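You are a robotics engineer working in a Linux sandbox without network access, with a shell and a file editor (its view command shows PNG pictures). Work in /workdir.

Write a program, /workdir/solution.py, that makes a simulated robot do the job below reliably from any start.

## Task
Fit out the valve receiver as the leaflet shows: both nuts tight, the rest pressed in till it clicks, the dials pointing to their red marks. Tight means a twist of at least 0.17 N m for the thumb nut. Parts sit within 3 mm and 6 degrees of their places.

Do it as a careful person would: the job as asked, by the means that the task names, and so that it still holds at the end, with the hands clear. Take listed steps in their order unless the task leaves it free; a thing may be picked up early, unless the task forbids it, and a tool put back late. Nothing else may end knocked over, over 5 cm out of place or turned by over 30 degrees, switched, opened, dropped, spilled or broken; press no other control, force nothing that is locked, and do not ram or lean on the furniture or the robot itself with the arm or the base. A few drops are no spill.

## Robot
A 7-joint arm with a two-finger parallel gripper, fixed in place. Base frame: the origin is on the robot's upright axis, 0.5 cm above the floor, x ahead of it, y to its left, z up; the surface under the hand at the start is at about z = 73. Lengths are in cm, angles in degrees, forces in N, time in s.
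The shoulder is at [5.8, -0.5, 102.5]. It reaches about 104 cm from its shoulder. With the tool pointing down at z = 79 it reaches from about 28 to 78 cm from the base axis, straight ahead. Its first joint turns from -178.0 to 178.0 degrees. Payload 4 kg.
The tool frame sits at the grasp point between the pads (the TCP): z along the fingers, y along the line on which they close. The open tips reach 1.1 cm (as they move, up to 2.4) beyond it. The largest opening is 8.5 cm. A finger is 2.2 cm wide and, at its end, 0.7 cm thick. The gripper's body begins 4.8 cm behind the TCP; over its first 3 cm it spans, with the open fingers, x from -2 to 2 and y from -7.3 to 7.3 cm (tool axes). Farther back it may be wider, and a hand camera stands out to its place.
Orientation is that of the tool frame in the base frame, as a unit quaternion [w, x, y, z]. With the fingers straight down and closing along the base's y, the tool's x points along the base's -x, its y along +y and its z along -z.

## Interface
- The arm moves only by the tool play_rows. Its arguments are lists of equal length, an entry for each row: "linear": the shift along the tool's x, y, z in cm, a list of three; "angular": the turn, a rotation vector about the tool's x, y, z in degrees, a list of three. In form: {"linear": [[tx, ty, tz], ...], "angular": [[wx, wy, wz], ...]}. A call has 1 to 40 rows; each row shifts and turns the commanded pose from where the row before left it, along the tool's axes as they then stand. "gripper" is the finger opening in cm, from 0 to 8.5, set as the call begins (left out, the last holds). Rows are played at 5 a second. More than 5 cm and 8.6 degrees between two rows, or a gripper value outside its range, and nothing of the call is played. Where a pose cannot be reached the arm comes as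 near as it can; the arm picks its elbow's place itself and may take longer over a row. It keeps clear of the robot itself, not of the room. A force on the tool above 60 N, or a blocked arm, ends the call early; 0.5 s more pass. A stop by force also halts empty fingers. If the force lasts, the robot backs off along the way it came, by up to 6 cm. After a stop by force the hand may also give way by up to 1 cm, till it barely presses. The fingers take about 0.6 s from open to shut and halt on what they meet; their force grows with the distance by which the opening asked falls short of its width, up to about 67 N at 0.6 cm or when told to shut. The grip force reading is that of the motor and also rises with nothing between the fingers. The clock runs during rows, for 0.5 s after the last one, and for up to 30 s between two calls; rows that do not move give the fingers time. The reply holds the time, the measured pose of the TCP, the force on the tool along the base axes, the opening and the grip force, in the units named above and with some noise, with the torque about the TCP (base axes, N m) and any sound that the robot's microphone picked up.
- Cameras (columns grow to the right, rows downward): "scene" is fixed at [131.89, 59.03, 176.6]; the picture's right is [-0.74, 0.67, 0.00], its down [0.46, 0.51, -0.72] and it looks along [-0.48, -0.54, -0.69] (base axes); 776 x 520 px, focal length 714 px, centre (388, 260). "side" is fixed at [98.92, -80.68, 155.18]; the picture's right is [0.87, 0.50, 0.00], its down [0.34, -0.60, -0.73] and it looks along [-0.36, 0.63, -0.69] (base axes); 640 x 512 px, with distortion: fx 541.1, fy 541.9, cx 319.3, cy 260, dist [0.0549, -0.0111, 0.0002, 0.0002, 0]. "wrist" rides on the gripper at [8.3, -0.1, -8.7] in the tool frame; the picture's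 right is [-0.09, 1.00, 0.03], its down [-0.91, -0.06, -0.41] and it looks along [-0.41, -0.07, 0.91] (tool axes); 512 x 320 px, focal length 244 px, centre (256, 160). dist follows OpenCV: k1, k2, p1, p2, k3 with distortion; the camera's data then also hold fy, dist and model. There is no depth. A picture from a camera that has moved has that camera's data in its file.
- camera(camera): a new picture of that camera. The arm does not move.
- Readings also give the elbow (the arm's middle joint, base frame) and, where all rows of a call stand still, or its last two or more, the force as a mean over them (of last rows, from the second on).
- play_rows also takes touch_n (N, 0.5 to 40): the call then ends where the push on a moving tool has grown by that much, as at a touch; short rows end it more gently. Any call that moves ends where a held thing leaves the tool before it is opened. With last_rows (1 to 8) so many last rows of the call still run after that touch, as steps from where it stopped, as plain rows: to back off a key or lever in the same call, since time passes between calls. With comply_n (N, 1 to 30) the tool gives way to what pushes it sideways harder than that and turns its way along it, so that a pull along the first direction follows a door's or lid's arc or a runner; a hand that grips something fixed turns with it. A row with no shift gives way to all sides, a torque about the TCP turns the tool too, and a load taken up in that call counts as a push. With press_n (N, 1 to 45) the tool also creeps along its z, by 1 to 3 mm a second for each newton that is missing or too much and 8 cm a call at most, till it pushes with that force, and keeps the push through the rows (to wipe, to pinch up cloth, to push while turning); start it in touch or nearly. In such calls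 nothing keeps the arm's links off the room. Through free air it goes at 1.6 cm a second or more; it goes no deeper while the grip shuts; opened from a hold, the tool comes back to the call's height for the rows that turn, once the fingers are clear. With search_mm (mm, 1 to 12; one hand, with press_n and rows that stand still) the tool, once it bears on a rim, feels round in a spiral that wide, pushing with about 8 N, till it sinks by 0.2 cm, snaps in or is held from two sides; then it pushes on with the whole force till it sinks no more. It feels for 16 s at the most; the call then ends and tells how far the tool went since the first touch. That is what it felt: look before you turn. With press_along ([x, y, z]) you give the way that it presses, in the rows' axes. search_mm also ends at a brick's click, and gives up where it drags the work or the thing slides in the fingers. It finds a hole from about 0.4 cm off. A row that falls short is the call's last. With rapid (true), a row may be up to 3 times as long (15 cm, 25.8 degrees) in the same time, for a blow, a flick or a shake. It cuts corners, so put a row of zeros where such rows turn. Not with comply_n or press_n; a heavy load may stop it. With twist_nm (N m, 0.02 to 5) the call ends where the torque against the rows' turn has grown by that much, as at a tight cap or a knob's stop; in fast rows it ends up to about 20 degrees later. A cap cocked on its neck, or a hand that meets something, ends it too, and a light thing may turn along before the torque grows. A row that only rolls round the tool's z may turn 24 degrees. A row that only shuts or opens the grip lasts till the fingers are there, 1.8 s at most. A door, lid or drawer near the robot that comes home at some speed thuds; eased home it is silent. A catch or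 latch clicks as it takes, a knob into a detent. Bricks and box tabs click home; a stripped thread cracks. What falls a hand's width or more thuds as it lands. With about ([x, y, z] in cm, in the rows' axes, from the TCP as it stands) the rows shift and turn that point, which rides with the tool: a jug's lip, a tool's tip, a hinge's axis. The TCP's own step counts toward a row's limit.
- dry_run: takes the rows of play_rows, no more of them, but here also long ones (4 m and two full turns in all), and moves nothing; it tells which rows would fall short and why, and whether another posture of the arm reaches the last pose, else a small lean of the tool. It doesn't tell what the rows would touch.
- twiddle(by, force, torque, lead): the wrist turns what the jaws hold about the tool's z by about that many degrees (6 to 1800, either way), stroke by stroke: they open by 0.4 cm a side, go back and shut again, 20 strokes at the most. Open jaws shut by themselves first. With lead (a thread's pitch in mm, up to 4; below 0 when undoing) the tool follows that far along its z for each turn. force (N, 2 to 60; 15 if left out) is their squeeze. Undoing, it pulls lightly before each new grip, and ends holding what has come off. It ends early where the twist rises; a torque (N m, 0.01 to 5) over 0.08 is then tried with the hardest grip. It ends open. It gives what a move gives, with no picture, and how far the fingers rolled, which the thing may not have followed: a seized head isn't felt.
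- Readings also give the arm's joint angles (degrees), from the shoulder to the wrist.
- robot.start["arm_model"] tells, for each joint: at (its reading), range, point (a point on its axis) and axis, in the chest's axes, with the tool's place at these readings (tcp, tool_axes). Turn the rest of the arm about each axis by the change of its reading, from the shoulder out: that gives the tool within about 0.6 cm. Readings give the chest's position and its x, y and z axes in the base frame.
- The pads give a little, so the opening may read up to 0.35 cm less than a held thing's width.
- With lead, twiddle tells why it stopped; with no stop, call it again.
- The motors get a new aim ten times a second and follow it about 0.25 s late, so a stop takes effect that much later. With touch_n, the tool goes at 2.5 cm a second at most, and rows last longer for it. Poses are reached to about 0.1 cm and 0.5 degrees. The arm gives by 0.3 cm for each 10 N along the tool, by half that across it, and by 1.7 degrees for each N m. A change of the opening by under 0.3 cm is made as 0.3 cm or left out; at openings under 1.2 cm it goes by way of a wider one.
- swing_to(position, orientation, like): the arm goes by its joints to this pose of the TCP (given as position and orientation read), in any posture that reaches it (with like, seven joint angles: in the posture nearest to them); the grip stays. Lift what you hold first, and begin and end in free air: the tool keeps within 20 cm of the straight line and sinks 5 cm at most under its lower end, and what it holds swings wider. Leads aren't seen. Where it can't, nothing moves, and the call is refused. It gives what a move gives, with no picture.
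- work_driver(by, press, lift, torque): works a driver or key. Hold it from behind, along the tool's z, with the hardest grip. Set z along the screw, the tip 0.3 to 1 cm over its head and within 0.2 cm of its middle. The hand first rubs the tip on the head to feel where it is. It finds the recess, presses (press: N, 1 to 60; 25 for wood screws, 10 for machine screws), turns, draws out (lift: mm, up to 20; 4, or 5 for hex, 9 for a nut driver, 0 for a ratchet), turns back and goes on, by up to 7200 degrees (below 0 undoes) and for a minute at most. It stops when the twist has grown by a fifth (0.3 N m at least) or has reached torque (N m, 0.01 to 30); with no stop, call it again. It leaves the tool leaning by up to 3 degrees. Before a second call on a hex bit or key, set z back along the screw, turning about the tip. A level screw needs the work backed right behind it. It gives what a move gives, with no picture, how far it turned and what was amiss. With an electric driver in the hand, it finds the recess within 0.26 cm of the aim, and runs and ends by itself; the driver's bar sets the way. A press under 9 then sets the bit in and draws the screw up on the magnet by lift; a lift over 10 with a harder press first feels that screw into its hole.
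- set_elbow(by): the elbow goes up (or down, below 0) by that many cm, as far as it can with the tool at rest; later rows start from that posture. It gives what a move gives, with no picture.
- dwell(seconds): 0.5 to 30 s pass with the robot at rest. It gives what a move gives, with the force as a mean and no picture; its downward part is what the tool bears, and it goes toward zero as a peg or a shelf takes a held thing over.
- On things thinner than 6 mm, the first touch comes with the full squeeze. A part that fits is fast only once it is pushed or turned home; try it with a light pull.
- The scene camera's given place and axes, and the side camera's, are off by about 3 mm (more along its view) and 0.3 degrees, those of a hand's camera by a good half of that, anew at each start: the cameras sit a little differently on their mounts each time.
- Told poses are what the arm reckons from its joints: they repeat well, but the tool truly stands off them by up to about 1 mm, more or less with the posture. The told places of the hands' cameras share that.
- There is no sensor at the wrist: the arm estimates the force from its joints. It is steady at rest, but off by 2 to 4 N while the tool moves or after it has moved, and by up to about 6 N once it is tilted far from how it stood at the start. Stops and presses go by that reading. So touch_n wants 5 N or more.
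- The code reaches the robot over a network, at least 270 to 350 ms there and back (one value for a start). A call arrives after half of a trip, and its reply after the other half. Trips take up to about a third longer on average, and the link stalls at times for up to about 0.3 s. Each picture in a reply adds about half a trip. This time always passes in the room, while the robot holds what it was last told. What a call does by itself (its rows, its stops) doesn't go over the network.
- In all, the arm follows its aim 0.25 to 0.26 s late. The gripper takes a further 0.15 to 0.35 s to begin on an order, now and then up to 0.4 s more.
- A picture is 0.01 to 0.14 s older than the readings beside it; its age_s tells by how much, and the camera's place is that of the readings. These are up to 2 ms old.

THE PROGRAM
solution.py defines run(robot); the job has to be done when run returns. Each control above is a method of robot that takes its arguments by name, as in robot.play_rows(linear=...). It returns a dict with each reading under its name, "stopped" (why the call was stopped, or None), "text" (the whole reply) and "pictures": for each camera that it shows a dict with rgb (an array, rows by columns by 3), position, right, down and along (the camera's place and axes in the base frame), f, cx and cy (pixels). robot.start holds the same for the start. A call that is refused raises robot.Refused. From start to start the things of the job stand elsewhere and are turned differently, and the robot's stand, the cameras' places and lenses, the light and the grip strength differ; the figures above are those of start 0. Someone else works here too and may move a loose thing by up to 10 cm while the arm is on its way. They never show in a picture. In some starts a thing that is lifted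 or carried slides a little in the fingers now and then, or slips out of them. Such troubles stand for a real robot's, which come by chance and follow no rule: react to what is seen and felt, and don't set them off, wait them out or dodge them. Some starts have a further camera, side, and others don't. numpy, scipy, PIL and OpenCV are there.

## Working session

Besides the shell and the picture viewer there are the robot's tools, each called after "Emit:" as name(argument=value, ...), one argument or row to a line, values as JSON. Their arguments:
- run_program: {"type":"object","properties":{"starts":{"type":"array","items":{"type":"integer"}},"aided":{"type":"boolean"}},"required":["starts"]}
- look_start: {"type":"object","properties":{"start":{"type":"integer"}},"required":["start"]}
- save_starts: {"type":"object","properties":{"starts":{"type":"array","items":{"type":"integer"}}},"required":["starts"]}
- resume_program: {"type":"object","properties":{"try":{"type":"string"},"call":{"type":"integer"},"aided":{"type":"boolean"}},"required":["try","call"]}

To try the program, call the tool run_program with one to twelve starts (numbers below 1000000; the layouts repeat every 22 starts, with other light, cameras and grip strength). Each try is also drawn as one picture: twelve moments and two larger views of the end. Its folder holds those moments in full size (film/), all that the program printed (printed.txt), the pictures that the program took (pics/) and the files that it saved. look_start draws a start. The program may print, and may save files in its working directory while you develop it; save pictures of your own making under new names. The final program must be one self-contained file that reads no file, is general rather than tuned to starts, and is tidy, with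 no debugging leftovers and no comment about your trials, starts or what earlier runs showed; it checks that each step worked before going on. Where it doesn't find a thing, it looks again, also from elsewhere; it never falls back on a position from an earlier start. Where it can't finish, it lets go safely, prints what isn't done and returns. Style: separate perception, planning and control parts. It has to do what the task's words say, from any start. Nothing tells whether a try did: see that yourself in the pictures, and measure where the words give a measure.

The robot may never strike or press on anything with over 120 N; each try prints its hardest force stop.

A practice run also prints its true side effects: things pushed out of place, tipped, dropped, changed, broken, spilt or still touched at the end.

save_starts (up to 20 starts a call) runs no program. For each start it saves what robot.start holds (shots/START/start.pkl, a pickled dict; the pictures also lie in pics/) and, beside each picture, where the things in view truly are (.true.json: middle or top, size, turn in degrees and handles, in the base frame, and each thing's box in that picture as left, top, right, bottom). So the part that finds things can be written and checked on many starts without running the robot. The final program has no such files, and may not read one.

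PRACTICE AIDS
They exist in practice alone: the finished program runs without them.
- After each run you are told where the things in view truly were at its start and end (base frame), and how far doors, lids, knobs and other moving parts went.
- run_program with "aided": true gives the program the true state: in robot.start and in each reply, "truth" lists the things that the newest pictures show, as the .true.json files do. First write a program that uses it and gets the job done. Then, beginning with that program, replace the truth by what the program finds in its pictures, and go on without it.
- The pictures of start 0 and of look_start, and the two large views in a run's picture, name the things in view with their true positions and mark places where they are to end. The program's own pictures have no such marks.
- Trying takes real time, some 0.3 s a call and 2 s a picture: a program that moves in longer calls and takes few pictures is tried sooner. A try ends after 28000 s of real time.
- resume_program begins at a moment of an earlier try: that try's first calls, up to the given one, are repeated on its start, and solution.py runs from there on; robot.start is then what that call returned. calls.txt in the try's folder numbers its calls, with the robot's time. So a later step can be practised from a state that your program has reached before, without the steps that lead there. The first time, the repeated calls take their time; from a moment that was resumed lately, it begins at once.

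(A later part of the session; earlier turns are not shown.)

Emit:
run_program(
  starts=[110,111,112,113,114,115,116,118,120,121,125,126],
)

```text
start 110: the program ran to its end; ended at 2420 s after 1157 calls; force stops 0; side effects: none; picture: runs/029_start110/film.png
truly, at the start (base frame, cm): receiver cabinet middle [72.7, -12.7, 77.3], turned -1.0 degrees; iron transformer middle [42.3, 13.1, 75.6], turned 83.0 degrees; red valve middle [45.3, -51.9, 74.9], turned -166.0 degrees; gold valve middle [77.4, -43.8, 74.7], turned 176.0 degrees; silver valve middle [45.7, -32.1, 75.4], turned 173.0 degrees; green tuning coil middle [56.8, -45.0, 77.6], turned 90.0 degrees; orange tuning coil middle [58.9, -31.3, 74.5], turned 77.0 degrees; plug-in condenser middle [60.0, -48.1, 74.5], turned -62.0 degrees; plug-in condenser middle [46.8, -44.5, 74.5], turned 155.0 degrees; tuning dial middle [63.9, -0.8, 74.9], turned -63.0 degrees; tuning dial middle [64.2, 21.4, 74.9], turned -78.0 degrees; pilot light middle [45.8, -36.8, 74.5], turned 153.0 degrees; thumb nut middle [54.3, -2.2, 74.7], turned 46.0 degrees; thumb nut middle [58.4, 12.4, 74.7], turned 175.0 degrees; loudspeaker horn middle [53.9, 5.8, 77.0], turned 79.0 degrees; receiver leaflet middle [34.2, -14.1, 86.3], turned 90.0 degrees
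truly, at the end (base frame, cm): receiver cabinet middle [73.0, -12.9, 77.2], turned -1.0 degrees; iron transformer middle [85.0, -12.9, 80.7], turned 179.0 degrees; red valve middle [67.8, -7.8, 83.7], turned -91.0 degrees; gold valve middle [73.3, -7.9, 83.5], turned -1.0 degrees; silver valve middle [78.7, -8.0, 83.3], turned 179.0 degrees; green tuning coil middle [61.8, -6.8, 83.4], turned -1.0 degrees; orange tuning coil middle [61.8, -10.7, 82.8], turned 0.0 degrees; plug-in condenser middle [75.9, -12.3, 81.0], turned -1.0 degrees; plug-in condenser middle [70.4, -12.2, 81.2], turned -1.0 degrees; tuning dial middle [67.9, -17.1, 80.6], turned -1.0 degrees; tuning dial middle [74.8, -17.2, 80.3], turned 0.0 degrees; pilot light middle [80.2, -17.3, 80.9], turned -176.0 degrees; thumb nut middle [85.0, -8.1, 79.9], turned 73.0 degrees; thumb nut middle [84.8, -17.9, 79.9], turned 116.0 degrees; loudspeaker horn middle [61.4, -17.6, 85.6], turned -1.0 degrees; teal project board middle [56.7, -14.0, 75.5], turned 90.0 degrees

start 111: the program ran to its end; ended at 2170 s after 946 calls; force stops 0; side effects: none; picture: runs/029_start111/film.png
truly, at the start (base frame, cm): receiver cabinet middle [60.9, 4.2, 78.5], turned 83.0 degrees; iron transformer middle [54.4, 34.4, 77.0], turned 95.0 degrees; red valve middle [41.9, -30.3, 75.8], turned -122.0 degrees; gold valve middle [66.5, -31.2, 75.8], turned 111.0 degrees; silver valve middle [48.1, -16.3, 76.6], turned -91.0 degrees; green tuning coil middle [54.9, -25.0, 78.7], turned 83.0 degrees; orange tuning coil middle [65.8, -15.5, 75.7], turned 141.0 degrees; plug-in condenser middle [65.4, -23.5, 75.7], turned -55.0 degrees; plug-in condenser middle [57.0, -28.9, 75.7], turned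 133.0 degrees; tuning dial middle [68.4, 22.0, 76.1], turned 110.0 degrees; tuning dial middle [69.4, 38.8, 75.8], turned -26.0 degrees; pilot light middle [66.2, -19.6, 75.7], turned 88.0 degrees; thumb nut middle [51.0, 15.7, 75.9], turned -94.0 degrees; thumb nut middle [62.0, 29.5, 75.9], turned 176.0 degrees; loudspeaker horn middle [53.2, 25.4, 78.3], turned 26.0 degrees; receiver leaflet middle [35.8, 6.1, 87.6], turned 83.0 degrees
truly, at the end (base frame, cm): receiver cabinet middle [61.0, 4.2, 78.5], turned 83.0 degrees; iron transformer middle [62.5, 15.4, 82.3], turned 83.0 degrees; red valve middle [55.7, -0.3, 84.5], turned -97.0 degrees; gold valve middle [56.4, 4.9, 84.5], turned -97.0 degrees; silver valve middle [57.0, 9.9, 84.5], turned 173.0 degrees; green tuning coil middle [54.1, -5.9, 84.0], turned 83.0 degrees; orange tuning coil middle [57.8, -6.4, 83.4], turned -97.0 degrees; plug-in condenser middle [60.8, 6.9, 82.2], turned 83.0 degrees; plug-in condenser middle [60.1, 1.7, 82.2], turned 83.0 degrees; tuning dial middle [65.3, 5.4, 81.6], turned 85.0 degrees; tuning dial middle [64.5, -1.1, 81.6], turned 83.0 degrees; pilot light middle [66.0, 10.5, 82.3], turned -55.0 degrees; thumb nut middle [67.1, 14.9, 81.5], turned -141.0 degrees; thumb nut middle [57.7, 16.0, 81.5], turned -95.0 degrees; loudspeaker horn middle [64.3, -7.5, 86.0], turned 83.0 degrees; teal project board middle [58.5, 4.5, 76.6], turned 83.0 degrees

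start 112: the program ran to its end; ended at 1845 s after 877 calls; force stops 0; side effects: none; picture: runs/029_start112/film.png
truly, at the start (base frame, cm): receiver cabinet middle [70.9, -8.3, 77.7], turned -14.0 degrees; iron transformer middle [42.1, 23.2, 75.8], turned 176.0 degrees; red valve middle [53.5, -47.5, 75.0], turned -47.0 degrees; gold valve middle [45.9, -48.9, 75.0], turned -22.0 degrees; silver valve middle [48.9, -27.4, 78.5], turned 90.0 degrees; green tuning coil middle [55.8, -39.2, 78.0], turned 90.0 degrees; orange tuning coil middle [60.2, -28.8, 75.5], turned 177.0 degrees; plug-in condenser middle [60.4, -37.4, 74.9], turned 125.0 degrees; plug-in condenser middle [62.5, 26.7, 74.9], turned 29.0 degrees; tuning dial middle [66.8, 10.9, 75.2], turned -75.0 degrees; tuning dial middle [62.5, 21.7, 75.2], turned 46.0 degrees; pilot light middle [59.0, -44.7, 74.1], turned 99.0 degrees; thumb nut middle [58.9, 8.7, 75.1], turned -81.0 degrees; thumb nut middle [66.5, -35.9, 75.1], turned -92.0 degrees; loudspeaker horn middle [51.0, 6.3, 77.4], turned 1.0 degrees; receiver leaflet middle [33.1, -8.4, 86.7], turned 90.0 degrees
truly, at the end (base frame, cm): receiver cabinet middle [71.1, -8.4, 77.6], turned -15.0 degrees; iron transformer middle [82.6, -11.5, 81.1], turned -15.0 degrees; red valve middle [67.4, -2.4, 84.0], turned 75.0 degrees; gold valve middle [72.6, -3.7, 83.8], turned -105.0 degrees; silver valve middle [77.8, -5.1, 83.6], turned 165.0 degrees; green tuning coil middle [61.8, 0.2, 83.7], turned -15.0 degrees; orange tuning coil middle [60.8, -3.6, 83.1], turned 166.0 degrees; plug-in condenser middle [68.7, -7.1, 81.6], turned 165.0 degrees; plug-in condenser middle [74.0, -8.6, 81.4], turned 165.0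 degrees; tuning dial middle [65.2, -11.3, 81.0], turned -14.0 degrees; tuning dial middle [71.8, -13.0, 80.8], turned -14.0 degrees; pilot light middle [76.9, -14.4, 81.3], turned -100.0 degrees; thumb nut middle [83.8, -6.7, 80.3], turned 46.0 degrees; thumb nut middle [81.3, -16.2, 80.4], turned -35.0 degrees; loudspeaker horn middle [58.8, -10.1, 85.9], turned -15.0 degrees; teal project board middle [55.6, -8.4, 75.8], turned 90.0 degrees

start 113: the program ran to its end; ended at 1959 s after 848 calls; force stops 0; side effects: none; picture: runs/029_start113/film.png
truly, at the start (base frame, cm): receiver cabinet middle [67.5, -9.5, 77.8], turned 43.0 degrees; iron transformer middle [50.2, 21.6, 76.3], turned -73.0 degrees; red valve middle [54.0, -45.8, 75.4], turned 38.0 degrees; gold valve middle [63.6, -34.3, 75.9], turned -47.0 degrees; silver valve middle [53.9, -28.8, 78.5], turned 96.0 degrees; green tuning coil middle [61.8, -39.7, 78.0], turned 96.0 degrees; orange tuning coil middle [71.2, -25.9, 75.0], turned -113.0 degrees; plug-in condenser middle [72.1, -37.4, 74.9], turned -43.0 degrees; plug-in condenser middle [51.8, -39.8, 74.9], turned 139.0 degrees; tuning dial middle [69.2, 10.8, 75.1], turned -73.0 degrees; tuning dial middle [64.6, 19.3, 75.3], turned 106.0 degrees; pilot light middle [58.9, -41.6, 75.0], turned 33.0 degrees; thumb nut middle [66.0, 25.8, 75.1], turned 57.0 degrees; thumb nut middle [32.4, 14.0, 74.3], turned 79.0 degrees; loudspeaker horn middle [49.8, 11.0, 79.8], turned -174.0 degrees; receiver leaflet middle [35.8, -10.1, 86.7], turned 95.0 degrees
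truly, at the end (base frame, cm): receiver cabinet middle [67.4, -9.3, 77.8], turned 41.0 degrees; iron transformer middle [76.0, -1.6, 81.6], turned -139.0 degrees; red valve middle [60.3, -9.2, 83.9], turned -139.0 degrees; gold valve middle [64.2, -5.7, 83.9], turned -139.0 degrees; silver valve middle [68.2, -2.2, 83.9], turned -49.0 degrees; green tuning coil middle [55.2, -12.3, 83.4], turned 42.0 degrees; orange tuning coil middle [57.8, -15.2, 82.8], turned 42.0 degrees; plug-in condenser middle [65.0, -10.6, 81.6], turned 41.0 degrees; plug-in condenser middle [69.0, -7.0, 81.6], turned 41.0 degrees; tuning dial middle [71.5, -11.3, 80.9], turned 41.0 degrees; tuning dial middle [66.4, -15.7, 80.9], turned 42.0 degrees; pilot light middle [75.4, -7.8, 81.7], turned -155.0 degrees; thumb nut middle [79.2, -5.2, 80.9], turned 99.0 degrees; thumb nut middle [72.8, 2.0, 80.9], turned -6.0 degrees; loudspeaker horn middle [61.9, -20.5, 85.5], turned 41.0 degrees; teal project board middle [58.9, -9.6, 75.9], turned 96.0 degrees

start 114: the program ran to its end; ended at 1965 s after 841 calls; force stops 0; side effects: none; picture: runs/029_start114/film.png
truly, at the start (base frame, cm): receiver cabinet middle [62.6, 41.1, 78.6], turned -174.0 degrees; iron transformer middle [26.9, 53.7, 77.2], turned 25.0 degrees; red valve middle [61.1, 2.7, 76.3], turned -25.0 degrees; gold valve middle [82.7, 9.4, 76.0], turned 152.0 degrees; silver valve middle [58.0, 16.4, 79.3], turned 129.0 degrees; green tuning coil middle [70.1, 11.8, 78.8], turned -51.0 degrees; orange tuning coil middle [68.5, 20.0, 76.4], turned 96.0 degrees; plug-in condenser middle [72.1, 26.2, 75.8], turned -33.0 degrees; plug-in condenser middle [73.7, 5.4, 75.1], turned 41.0 degrees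; tuning dial middle [47.7, 52.0, 76.2], turned -57.0 degrees; tuning dial middle [34.0, 68.5, 75.5], turned 94.0 degrees; pilot light middle [77.0, 21.8, 75.6], turned 63.0 degrees; thumb nut middle [41.1, 47.4, 76.0], turned 128.0 degrees; thumb nut middle [19.8, 44.3, 75.3], turned 5.0 degrees; loudspeaker horn middle [37.7, 43.0, 78.3], turned 11.0 degrees; receiver leaflet middle [34.1, 20.4, 87.7], turned 129.0 degrees
truly, at the end (base frame, cm): receiver cabinet middle [63.3, 41.6, 78.5], turned -174.0 degrees; iron transformer middle [52.4, 40.6, 82.6], turned -174.0 degrees; red valve middle [69.2, 37.8, 84.4], turned -174.0 degrees; gold valve middle [63.9, 37.2, 84.6], turned 96.0 degrees; silver valve middle [59.0, 36.7, 84.8], turned -174.0 degrees; green tuning coil middle [74.8, 37.3, 83.7], turned 6.0 degrees; orange tuning coil middle [74.4, 41.0, 83.1], turned -175.0 degrees; plug-in condenser middle [60.9, 40.9, 82.3], turned -174.0 degrees; plug-in condenser middle [66.1, 41.4, 82.1], turned -174.0 degrees; tuning dial middle [61.3, 45.6, 81.5], turned -175.0 degrees; tuning dial middle [67.8, 46.3, 81.3], turned -174.0 degrees; pilot light middle [56.3, 45.1, 82.4], turned 147.0 degrees; thumb nut middle [52.8, 35.9, 82.0], turned -58.0 degrees; thumb nut middle [51.8, 45.2, 81.8], turned -150.0 degrees; loudspeaker horn middle [74.2, 47.6, 85.5], turned -174.0 degrees; teal project board middle [51.9, 34.7, 76.8], turned 129.0 degrees

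start 115: the program ran to its end; ended at 2130 s after 925 calls; force stops 0; side effects: none; picture: runs/029_start115/film.png
truly, at the start (base frame, cm): receiver cabinet middle [61.6, -32.4, 77.9], turned 15.0 degrees; iron transformer middle [55.0, -0.1, 76.4], turned 74.0 degrees; red valve middle [62.4, -57.0, 76.0], turned 89.0 degrees; gold valve middle [46.1, -52.2, 78.6], turned -91.0 degrees; silver valve middle [51.1, -46.3, 75.9], turned 138.0 degrees; green tuning coil middle [52.1, -57.9, 78.0], turned 84.0 degrees; orange tuning coil middle [55.0, -53.2, 75.1], turned -155.0 degrees; plug-in condenser middle [39.7, -60.7, 74.8], turned -60.0 degrees; plug-in condenser middle [71.4, -50.4, 74.3], turned 77.0 degrees; tuning dial middle [65.4, -10.1, 75.4], turned -65.0 degrees; tuning dial middle [63.1, 2.5, 75.4], turned 37.0 degrees; pilot light middle [59.1, -65.1, 74.4], turned -35.0 degrees; thumb nut middle [58.7, -11.0, 75.3], turned 18.0 degrees; thumb nut middle [58.5, -7.0, 75.3], turned 20.0 degrees; loudspeaker horn middle [50.5, -7.3, 79.8], turned 174.0 degrees; receiver leaflet middle [32.2, -27.9, 86.9], turned 84.0 degrees
truly, at the end (base frame, cm): receiver cabinet middle [61.7, -32.2, 77.9], turned 14.0 degrees; iron transformer middle [72.6, -29.6, 81.6], turned -166.0 degrees; red valve middle [55.7, -28.9, 83.8], turned -166.0 degrees; gold valve middle [60.6, -27.7, 83.8], turned -76.0 degrees; silver valve middle [65.6, -26.4, 83.8], turned 14.0 degrees; green tuning coil middle [49.9, -29.3, 83.3], turned -166.0 degrees; orange tuning coil middle [50.8, -33.0, 82.7], turned 15.0 degrees; plug-in condenser middle [64.1, -31.0, 81.5], turned 14.0 degrees; plug-in condenser middle [59.1, -32.3, 81.5],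 turned 13.0 degrees; tuning dial middle [58.0, -37.4, 80.9], turned 13.0 degrees; tuning dial middle [64.3, -35.8, 80.9], turned 14.0 degrees; pilot light middle [69.2, -34.6, 81.6], turned -53.0 degrees; thumb nut middle [71.5, -25.0, 80.9], turned 55.0 degrees; thumb nut middle [73.7, -34.1, 80.8], turned -164.0 degrees; loudspeaker horn middle [52.0, -39.4, 85.3], turned 14.0 degrees; receiver leaflet middle [32.2, -27.9, 86.9], turned 84.0 degrees

start 116: the program ran to its end; ended at 2040 s after 887 calls; force stops 0; side effects: none; picture: runs/029_start116/film.png
truly, at the start (base frame, cm): receiver cabinet middle [45.2, 47.0, 78.2], turned 136.0 degrees; iron transformer middle [20.8, 61.7, 76.8], turned 150.0 degrees; red valve middle [58.1, 31.4, 78.9], turned 36.0 degrees; gold valve middle [60.7, 10.9, 75.6], turned -163.0 degrees; silver valve middle [52.4, 27.0, 78.9], turned -129.0 degrees; green tuning coil middle [65.1, 24.2, 78.4], turned 138.0 degrees; orange tuning coil middle [69.7, 19.1, 75.1], turned -131.0 degrees; plug-in condenser middle [52.9, 22.3, 75.5], turned -8.0 degrees; plug-in condenser middle [74.2, 32.1, 75.2], turned 124.0 degrees; tuning dial middle [34.8, 61.6, 75.8], turned 150.0 degrees; tuning dial middle [15.9, 76.9, 75.1], turned -150.0 degrees; pilot light middle [62.1, 35.4, 76.6], turned 130.0 degrees; thumb nut middle [29.8, 44.6, 75.6], turned 116.0 degrees; thumb nut middle [27.9, 60.5, 75.6], turned -149.0 degrees; loudspeaker horn middle [23.8, 52.9, 80.1], turned -132.0 degrees; receiver leaflet middle [28.3, 27.3, 87.3], turned 138.0 degrees
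truly, at the end (base frame, cm): receiver cabinet middle [45.2, 47.3, 78.2], turned 135.0 degrees; iron transformer middle [37.3, 55.1, 81.9], turned 136.0 degrees; red valve middle [45.6, 40.5, 84.2], turned 45.0 degrees; gold valve middle [42.0, 44.0, 84.2], turned 135.0 degrees; silver valve middle [38.4, 47.6, 84.1], turned 45.0 degrees; green tuning coil middle [49.0, 35.8, 83.6], turned 135.0 degrees; orange tuning coil middle [51.6, 38.4, 83.1], turned 136.0 degrees; plug-in condenser middle [43.0, 48.7, 81.9], turned 135.0 degrees; plug-in condenser middle [46.7, 45.1, 81.9], turned 135.0 degrees; tuning dial middle [51.5, 46.8, 81.2], turned 134.0 degrees; tuning dial middle [46.9, 51.4, 81.2], turned 135.0 degrees; pilot light middle [43.4, 54.9, 81.9], turned -104.0 degrees; thumb nut middle [40.6, 58.4, 81.2], turned 47.0 degrees; thumb nut middle [34.1, 51.8, 81.2], turned -89.0 degrees; loudspeaker horn middle [56.4, 42.8, 85.6], turned 135.0 degrees; teal project board middle [43.6, 44.1, 76.4], turned 138.0 degrees

start 118: the program ran to its end; ended at 2028 s after 844 calls; force stops 0; side effects: none; picture: runs/029_start118/film.png
truly, at the start (base frame, cm): receiver cabinet middle [67.6, 12.4, 78.6], turned 88.0 degrees; iron transformer middle [58.7, 42.4, 77.0], turned -83.0 degrees; red valve middle [52.0, -22.9, 76.1], turned -71.0 degrees; gold valve middle [51.2, -12.8, 75.8], turned 152.0 degrees; silver valve middle [75.1, -16.7, 76.5], turned 56.0 degrees; green tuning coil middle [65.4, -19.1, 78.8], turned 91.0 degrees; orange tuning coil middle [77.7, -24.0, 75.4], turned 94.0 degrees; plug-in condenser middle [65.7, -13.7, 75.6], turned 99.0 degrees; plug-in condenser middle [60.3, -10.5, 75.6], turned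 148.0 degrees; tuning dial middle [71.5, 32.6, 76.0], turned -118.0 degrees; tuning dial middle [70.7, 45.0, 76.0], turned -170.0 degrees; pilot light middle [68.1, -20.5, 75.6], turned -125.0 degrees; thumb nut middle [54.1, 18.2, 75.8], turned 80.0 degrees; thumb nut middle [46.9, 41.1, 75.0], turned -8.0 degrees; loudspeaker horn middle [57.0, 33.8, 80.6], turned -179.0 degrees; receiver leaflet middle [42.1, 11.5, 87.4], turned 91.0 degrees
truly, at the end (base frame, cm): receiver cabinet middle [67.8, 12.4, 78.6], turned 89.0 degrees; iron transformer middle [68.2, 24.3, 82.5], turned 89.0 degrees; red valve middle [62.8, 7.0, 84.9], turned -91.0 degrees; gold valve middle [62.9, 12.5, 84.9], turned 179.0 degrees; silver valve middle [63.1, 17.8, 84.9], turned 89.0 degrees; green tuning coil middle [61.6, 1.0, 84.3], turned 89.0 degrees; orange tuning coil middle [65.6, 1.0, 83.7], turned 89.0 degrees; plug-in condenser middle [67.3, 15.1, 82.4], turned 88.0 degrees; plug-in condenser middle [67.2, 9.6, 82.4], turned 89.0 degrees; tuning dial middle [72.2, 14.0, 81.8], turned 89.0 degrees; tuning dial middle [72.0, 7.1, 81.8], turned 88.0 degrees; pilot light middle [72.4, 19.4, 82.5], turned -75.0 degrees; thumb nut middle [73.1, 24.1, 81.7], turned -117.0 degrees; thumb nut middle [63.2, 24.3, 81.7], turned -109.0 degrees; loudspeaker horn middle [72.5, 0.4, 86.5], turned 89.0 degrees; teal project board middle [64.8, 12.0, 76.6], turned 91.0 degrees

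start 120: the program ran to its end; ended at 2221 s after 966 calls; force stops 0; side effects: none; picture: runs/029_start120/film.png
truly, at the start (base frame, cm): receiver cabinet middle [60.3, -6.0, 78.5], turned 93.0 degrees; iron transformer middle [42.7, 24.6, 76.9], turned -79.0 degrees; red valve middle [59.7, -44.5, 75.8], turned -57.0 degrees; gold valve middle [51.9, -43.1, 76.1], turned 2.0 degrees; silver valve middle [48.9, -36.7, 76.3], turned -116.0 degrees; green tuning coil middle [59.8, -36.7, 78.6], turned 96.0 degrees; orange tuning coil middle [59.2, -23.4, 76.5], turned -16.0 degrees; plug-in condenser middle [70.4, -41.6, 74.8], turned -88.0 degrees; plug-in condenser middle [70.4, -38.3, 75.6], turned 2.0 degrees; tuning dial middle [65.8, 14.1, 76.0], turned -166.0 degrees; tuning dial middle [56.2, 26.4, 76.0], turned -177.0 degrees; pilot light middle [57.8, -30.3, 75.6], turned -102.0 degrees; thumb nut middle [48.4, 0.6, 75.8], turned 24.0 degrees; thumb nut middle [60.2, 31.2, 75.0], turned -21.0 degrees; loudspeaker horn middle [48.0, 13.8, 80.4], turned -174.0 degrees; purple t-shirt middle [41.9, 40.8, 77.5], its own corners (two of the hem, then the upper outer ends) [[49.5, 41.8, 74.3], [42.8, 40.8, 74.3], [37.3, 49.8, 74.3], [49.1, 33.4, 74.3]], the middle of its top edge [32.0, 42.0, 74.5], 21% lying open
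truly, at the end (base frame, cm): receiver cabinet middle [60.4, -5.9, 78.5], turned 94.0 degrees; iron transformer middle [59.5, 5.5, 82.3], turned -86.0 degrees; red valve middle [56.1, -11.5, 84.6], turned -176.0 degrees; gold valve middle [55.6, -6.3, 84.6], turned 94.0 degrees; silver valve middle [55.2, -1.0, 84.5], turned 94.0 degrees; green tuning coil middle [55.4, -17.4, 84.0], turned 94.0 degrees; orange tuning coil middle [59.2, -17.2, 83.4], turned -86.0 degrees; plug-in condenser middle [59.6, -3.3, 82.2], turned 94.0 degrees; plug-in condenser middle [60.0, -8.7, 82.2], turned 94.0 degrees; tuning dial middle [64.4, -3.9, 81.5], turned 94.0 degrees; tuning dial middle [64.9, -10.6, 81.5], turned 94.0 degrees; pilot light middle [64.1, 1.2, 82.3], turned -87.0 degrees; thumb nut middle [64.3, 5.9, 81.5], turned 98.0 degrees; thumb nut middle [54.8, 5.2, 81.5], turned -76.0 degrees; loudspeaker horn middle [65.9, -17.1, 86.1], turned 93.0 degrees; teal project board middle [57.0, -6.7, 76.5], turned 96.0 degrees

start 121: the program ran to its end; ended at 2550 s after 1102 calls; force stops 0; side effects: none; picture: runs/029_start121/film.png
truly, at the start (base frame, cm): receiver cabinet middle [67.4, -3.0, 77.7], turned -12.0 degrees; iron transformer middle [55.1, 30.9, 76.1], turned 78.0 degrees; red valve middle [49.8, -48.4, 74.9], turned -14.0 degrees; gold valve middle [66.1, -31.4, 75.6], turned -53.0 degrees; silver valve middle [53.4, -21.9, 75.7], turned -40.0 degrees; green tuning coil middle [55.7, -33.5, 77.9], turned 86.0 degrees; orange tuning coil middle [44.9, -30.7, 74.8], turned 175.0 degrees; plug-in condenser middle [59.4, -32.0, 74.8], turned 155.0 degrees; plug-in condenser middle [67.6, -39.5, 74.5], turned -2.0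 degrees; tuning dial middle [70.0, 18.0, 75.1], turned 156.0 degrees; tuning dial middle [66.4, 27.3, 75.1], turned 136.0 degrees; pilot light middle [62.4, -24.1, 74.8], turned 102.0 degrees; thumb nut middle [63.8, 10.6, 75.0], turned -39.0 degrees; thumb nut middle [64.4, 31.9, 75.0], turned 69.0 degrees; loudspeaker horn middle [59.4, 18.8, 77.3], turned -100.0 degrees; receiver leaflet middle [35.4, -0.6, 86.5], turned 86.0 degrees
truly, at the end (base frame, cm): receiver cabinet middle [67.3, -2.7, 77.7], turned -15.0 degrees; iron transformer middle [78.9, -5.8, 81.7], turned -15.0 degrees; red valve middle [63.3, 3.5, 84.1], turned 165.0 degrees; gold valve middle [68.6, 2.2, 84.1], turned 75.0 degrees; silver valve middle [74.0, 0.7, 84.1], turned 165.0 degrees; green tuning coil middle [57.7, 6.0, 83.5], turned 166.0 degrees; orange tuning coil middle [56.7, 2.1, 82.9], turned 165.0 degrees; plug-in condenser middle [70.2, -2.9, 81.6], turned -15.0 degrees; plug-in condenser middle [64.8, -1.4, 81.6], turned -14.0 degrees; tuning dial middle [68.0, -7.4, 80.9], turned -15.0 degrees; tuning dial middle [61.2, -5.7, 80.9], turned -15.0 degrees; pilot light middle [73.2, -8.8, 81.7], turned -113.0 degrees; thumb nut middle [80.2, -0.9, 80.9], turned 137.0 degrees; thumb nut middle [77.6, -10.6, 80.9], turned 91.0 degrees; loudspeaker horn middle [54.5, -4.5, 85.7], turned -14.0 degrees; receiver leaflet middle [35.4, -0.6, 86.5], turned 86.0 degrees

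start 125: the program ran to its end; ended at 2055 s after 923 calls; force stops 0; side effects: none; picture: runs/029_start125/film.png
truly, at the start (base frame, cm): receiver cabinet middle [61.1, 28.8, 78.1], turned 21.0 degrees; iron transformer middle [38.0, 47.8, 76.6], turned -44.0 degrees; red valve middle [69.0, -1.8, 76.2], turned 58.0 degrees; gold valve middle [67.8, 4.3, 78.8], turned -51.0 degrees; silver valve middle [63.8, 7.6, 78.8], turned 43.0 degrees; green tuning coil middle [76.0, 4.5, 78.3], turned -52.0 degrees; orange tuning coil middle [70.6, 7.7, 75.4], turned -50.0 degrees; plug-in condenser middle [75.9, 10.1, 75.3], turned -73.0 degrees; plug-in condenser middle [80.8, 22.4, 74.6], turned -14.0 degrees; tuning dial middle [52.4, 45.3, 75.7], turned -176.0 degrees; tuning dial middle [37.3, 61.2, 75.0], turned -165.0 degrees; pilot light middle [83.6, 10.2, 75.4], turned 8.0 degrees; thumb nut middle [50.9, 50.5, 75.5], turned 27.0 degrees; thumb nut middle [46.5, 53.6, 75.5], turned -91.0 degrees; loudspeaker horn middle [39.4, 39.0, 80.0], turned -141.0 degrees; purple t-shirt middle [18.9, 58.5, 77.3], its own corners (two of the hem, then the upper outer ends) [[24.6, 63.5, 74.1], [19.6, 59.0, 74.1], [10.0, 63.5, 74.1], [29.0, 56.3, 74.1]], the middle of its top edge [10.0, 54.0, 74.3], 21% lying open
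truly, at the end (base frame, cm): receiver cabinet middle [61.2, 28.9, 78.1], turned 20.0 degrees; iron transformer middle [71.8, 32.6, 81.8], turned 19.0 degrees; red valve middle [54.9, 31.5, 84.0], turned -160.0 degrees; gold valve middle [59.7, 33.2, 84.0], turned -70.0 degrees; silver valve middle [64.6, 34.9, 84.1], turned 109.0 degrees; green tuning coil middle [49.2, 30.6, 83.5], turned -160.0 degrees; orange tuning coil middle [50.5, 27.1, 82.9], turned 19.0 degrees; plug-in condenser middle [63.5, 30.3, 81.7], turned 19.0 degrees; plug-in condenser middle [58.6, 28.6, 81.7], turned -161.0 degrees; tuning dial middle [58.0, 23.5, 81.1], turned 20.0 degrees; tuning dial middle [64.1, 25.6, 81.1], turned 20.0 degrees; pilot light middle [68.9, 27.3, 81.9], turned -59.0 degrees; thumb nut middle [70.1, 37.0, 81.1], turned 129.0 degrees; thumb nut middle [73.2, 28.3, 81.1], turned 44.0 degrees; loudspeaker horn middle [52.3, 20.8, 85.5], turned 20.0 degrees; receiver leaflet middle [41.1, 11.9, 87.2], turned 130.0 degrees

start 126: the program ran to its end; ended at 2386 s after 1052 calls; force stops 0; side effects: none; picture: runs/029_start126/film.png
truly, at the start (base frame, cm): receiver cabinet middle [72.0, -13.6, 76.9], turned 163.0 degrees; iron transformer middle [58.3, 15.3, 75.5], turned -99.0 degrees; red valve middle [54.6, -32.6, 75.1], turned 16.0 degrees; gold valve middle [50.2, -37.2, 77.7], turned -99.0 degrees; silver valve middle [51.7, -49.5, 74.5], turned 82.0 degrees; green tuning coil middle [56.3, -42.7, 77.2], turned 86.0 degrees; orange tuning coil middle [61.9, -45.3, 76.6], turned -132.0 degrees; plug-in condenser middle [44.7, -38.9, 73.7], turned -99.0 degrees; plug-in condenser middle [68.0, -31.7, 74.2], turned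 -73.0 degrees; tuning dial middle [68.0, 2.1, 74.6], turned 57.0 degrees; tuning dial middle [67.8, 23.8, 73.9], turned 117.0 degrees; pilot light middle [61.2, -37.8, 74.3], turned 150.0 degrees; thumb nut middle [58.4, 2.5, 74.4], turned 130.0 degrees; thumb nut middle [61.1, 8.0, 74.4], turned 1.0 degrees; loudspeaker horn middle [53.3, 7.4, 78.9], turned 176.0 degrees; receiver leaflet middle [35.9, -11.7, 86.1], turned 86.0 degrees
truly, at the end (base frame, cm): receiver cabinet middle [72.7, -13.8, 76.9], turned 162.0 degrees; iron transformer middle [62.3, -10.4, 81.0], turned -18.0 degrees; red valve middle [76.5, -19.8, 82.6], turned 72.0 degrees; gold valve middle [71.6, -18.2, 82.8], turned 72.0 degrees; silver valve middle [66.7, -16.7, 83.0], turned 162.0 degrees; green tuning coil middle [81.5, -22.3, 81.9], turned 163.0 degrees; orange tuning coil middle [82.6, -18.8, 81.3], turned -18.0 degrees; plug-in condenser middle [75.2, -15.1, 80.4], turned 162.0 degrees; plug-in condenser middle [70.3, -13.5, 80.6], turned 163.0 degrees; tuning dial middle [72.5, -9.4, 79.9], turned 162.0 degrees; tuning dial middle [78.7, -11.4, 79.6], turned 161.0 degrees; pilot light middle [67.8, -7.9, 80.8], turned 121.0 degrees; thumb nut middle [63.7, -6.0, 80.2], turned -120.0 degrees; thumb nut middle [60.9, -14.9, 80.3], turned 59.0 degrees; loudspeaker horn middle [85.0, -12.7, 83.8], turned 162.0 degrees; teal project board middle [58.4, -13.6, 75.2], turned 86.0 degrees
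```

```bash
cd /workdir; ls runs/029_start110 runs/029_start110/film; wc -c runs/029_*/printed.txt; head -c 1800 runs/029_start110/calls.txt; ls runs/029_start110/pics | head -5; ls runs/029_start110/pics | wc -l; cat src/20_models.py | sed -n 165,234p
```

```text
runs/029_start110:
calls.txt
film
film.png
pics
printed.txt
solution.py

runs/029_start110/film:
00_0s.png
01_48s.png
02_139s.png
03_224s.png
04_347s.png
05_534s.png
06_816s.png
07_1004s.png
08_1240s.png
09_1532s.png
10_2097s.png
11_2420s.png
0 runs/029_start110/printed.txt
0 runs/029_start111/printed.txt
0 runs/029_start112/printed.txt
0 runs/029_start113/printed.txt
0 runs/029_start114/printed.txt
0 runs/029_start115/printed.txt
0 runs/029_start116/printed.txt
0 runs/029_start118/printed.txt
0 runs/029_start120/printed.txt
0 runs/029_start121/printed.txt
0 runs/029_start125/printed.txt
0 runs/029_start126/printed.txt
0 total
1 0.2 s camera
2 0.7 s camera
3 2.2 s play_rows
4 6.2 s swing_to
5 8.2 s play_rows
6 8.6 s camera
7 10.7 s swing_to
8 11.0 s camera
9 12.7 s swing_to
10 13.0 s camera
11 15.4 s swing_to
12 15.7 s camera
13 17.8 s swing_to
14 18.1 s camera
15 20.3 s swing_to
16 20.6 s camera
17 26.2 s swing_to
18 26.5 s camera
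19 28.1 s swing_to
20 28.4 s camera
21 30.7 s swing_to
22 31.0 s camera
23 32.9 s swing_to
24 33.2 s camera
25 35.2 s swing_to
26 35.5 s camera
27 37.3 s swing_to
28 37.6 s camera
29 40.1 s swing_to
30 40.4 s camera
31 42.4 s swing_to
32 42.7 s camera
33 44.6 s swing_to
34 44.9 s camera
35 47.6 s swing_to
36 47.9 s camera
37 50.2 s swing_to
38 50.5 s camera
39 52.6 s swing_to
40 52.9 s camera
41 55.1 s swing_to
42 55.4 s camera
43 56.8 s play_rows
44 58.7 s swing_to
45 59.0 s camera
46 60.9 s swing_to
47 61.2 s camera
48 63.8 s swing_to
49 64.1 s camera
50 79.1 s swing_to
51 81.2 s play_rows
52 81.5 s camera
53 83.1 s play_rows
54 86.8 s swing_to
55 91.2 s play_rows
56 91.6 s camera
57 94.9 s play_rows
58 96.6 s play_rows
59 99.9 s swing_to
60 103.1 s swing_to
61 109.3 s swing_to
62 112.6 s play_rows
63 112.9 s camera
64 115.5 s play_rows
65 117.8 s play_rows
66 120.1 s play_rows
67 120.4 s camera
68 122.2 s play_rows
69 125.5 s swing_to
70 127.9 s swing_to
71 130.0 s swing_to
72 133.8 s swing_to
73 136.6 s swing_to
74 138.8 s play_rows
75 139.1 s camera
76 140.4 s play_rows
77 140.8 s camera
78 142.2 s play_rows
79 147.3 s play_rows
80 149.3 s play_rows
81 151.3 s play_rows
82 151.6 s camera
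83 154.0 s play_rows
84 155.4 s play_rows
85 155.7 s camera
86 157.3 s play_rows
87 159.1 s swing_to
88 159.4 s camera
89 162.2 s swing_to
90 162.5 s camera
91 166.6 s swing_to
92 170.0 s play_rows
93 170.3 s camera
94 171.7 s play_rows
95 177.2 s swing_to
96 181.7 s play_rows000_scene.json
000_scene.png
000_side.json
000_side.png
000_wrist.json
344
    axes: list = None     # None for any line across a round part
    cost: float = 0.0     # infinite where the hold is only good enough for moving the part


@dataclass(eq=False)
class Kind:
    """A sort of part. Its frame has z up when it is fitted, and its origin where it meets its seat."""
    name: str
    solids: list
    cues: list        # the materials that give it away
    period: int       # the turn about z that leaves it the same; 0 for any
    rests: list       # turns from upright into the ways it may lie
    twins: list       # turns about its body's middle that leave it looking much the same
    pinches: list
    depth: float = 1.0    # how far it goes into or onto its seat
    play: float = 2.0     # by how much it may be turned and still go in; 0 where its turn does not matter

    @property
    def is_round(self):
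        return all(pinch.axes is None for pinch in self.pinches)


def valve(colour):
    return Kind(f"{colour} valve", valve_solids(colour), [colour, "mirror"], 90, [X * 82],
                [Z * a for a in range(-36, 46, 9) if a],
                [Pinch(Z * 4.9), Pinch(Z * 1.2, None, 1.0), Pinch(Z * -0.4, None, np.inf)], play=3)


def coil(colour, radius):
    return Kind(f"{colour} coil", coil_solids(colour, radius), [colour], 180, [X * 90, Y * 80], [],
                [Pinch(Z * 2 * radius, [Y]), Pinch(np.array([radius - 1, 0, radius + 1.5]), [Y], 1.2),
                 Pinch(Z * (radius + 1), [X], 2 * radius - 3.9),
                 Pinch(Z * (radius + 1), [turn(Y * a) @ X for a in (-20, 20)], 2 * radius - 3.2)])


TRANSFORMER = Kind("transformer", transformer_solids(), ["black", "yellow"], 180, [Y * 90, X * 38], [],
                   [Pinch(Z * 3.0, [X]), Pinch(Z * 2.5, [Y], 0.2)], 1.7, 1)
NUT = Kind("thumb nut", nut_solids(), ["brass"], 0, [X * 90], [X * 180], [Pinch(Z * 1.3)], 1.3, 0)
CONDENSER = Kind("condenser", condenser_solids(), ["blue"], 180, [X * 90, Y * 90, X * 180],
                 [Y * 90, Y * 180, Y * 270], [Pinch(Z * 1.6, [X, Y])])
DIAL = Kind("dial", dial_solids(), ["brown"], 360, [X * 123, X * 180], [Z * a for a in range(12, 360, 12)],
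            [Pinch(Z * 1.75), Pinch(Z * 0.06, None, np.inf)], 1.2, 0)
PILOT = Kind("pilot light", pilot_solids(), ["amber"], 0, [X * 88], [X * 180], [Pinch(Z * 1.5)], 1.0, 0)
HORN = Kind("horn", horn_solids(), ["maroon"], 360,
            [Y * 90] + [turn_vector(turn(X * 75 * side) @ turn(Z * 15 * side)) for side in (1, -1)], [],
            [Pinch(Z * 0.9), Pinch(Z * 3.0, None, 0.5), Pinch(np.array([0.4, 0, 5.0]), [Y], np.inf),
             Pinch(np.array([5.4, 0, 6.27]), [turn(X * a) @ Y for a in range(0, 180, 15)], np.inf)], 1.4)
ORANGE_COIL, GREEN_COIL = coil("orange", 2.1), coil("green", 2.7)
VALVES = RED_VALVE, GOLD_VALVE, SILVER_VALVE = valve("red"), valve("gold"), valve("silver")

# The leaflet's steps in order; for each part its seat (x, y, z, turn) on the cabinet.
STEPS = [
    [(TRANSFORMER, (12, 0, 0, 0))],
    [(NUT, (12, 5, 0.4, 0)), (NUT, (12, -5, 0.4, 0))],
    [(CONDENSER, (-2.8, 0.6, 1.2, 0)), (CONDENSER, (2.8, 0.6, 1.2, 0))],
    [(DIAL, (-5.2, -4.4, 0.2, 90)), (DIAL, (1.8, -4.4, 0.2, 90))],
    [(PILOT, (7.2, -4.4, 1.2, 0))],
    [(ORANGE_COIL, (-11.6, 2, 1.2, 0)), (GREEN_COIL, (-11.6, 6, 1.2, 0))],
    [(GOLD_VALVE, (0, 5, 1.2, 0)), (RED_VALVE, (-5.5, 5, 1.2, 0)), (SILVER_VALVE, (5.5, 5, 1.2, 0))],
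    [(HORN, (-12, -2.8, 1.85, -90))],
]

# The holders on the board in which parts can stand: which kinds they take, and their seats.
HOLDERS = [
    *[(VALVES, (x, 7, 1.2)) for x in (-32.75, -26.05, -19.35)],
    *[((CONDENSER, ORANGE_COIL, GREEN_COIL), (x, y, 1.2))
      for x, y in ((-32.15, -6.8), (-25.75, -6.8), (-31.45, 0), (-21.95, 0))],
    ((PILOT,), (-19.45, -6.8, 1.2)),
    ((HORN,), (19.95, 7.2, 1.63)),
]
```

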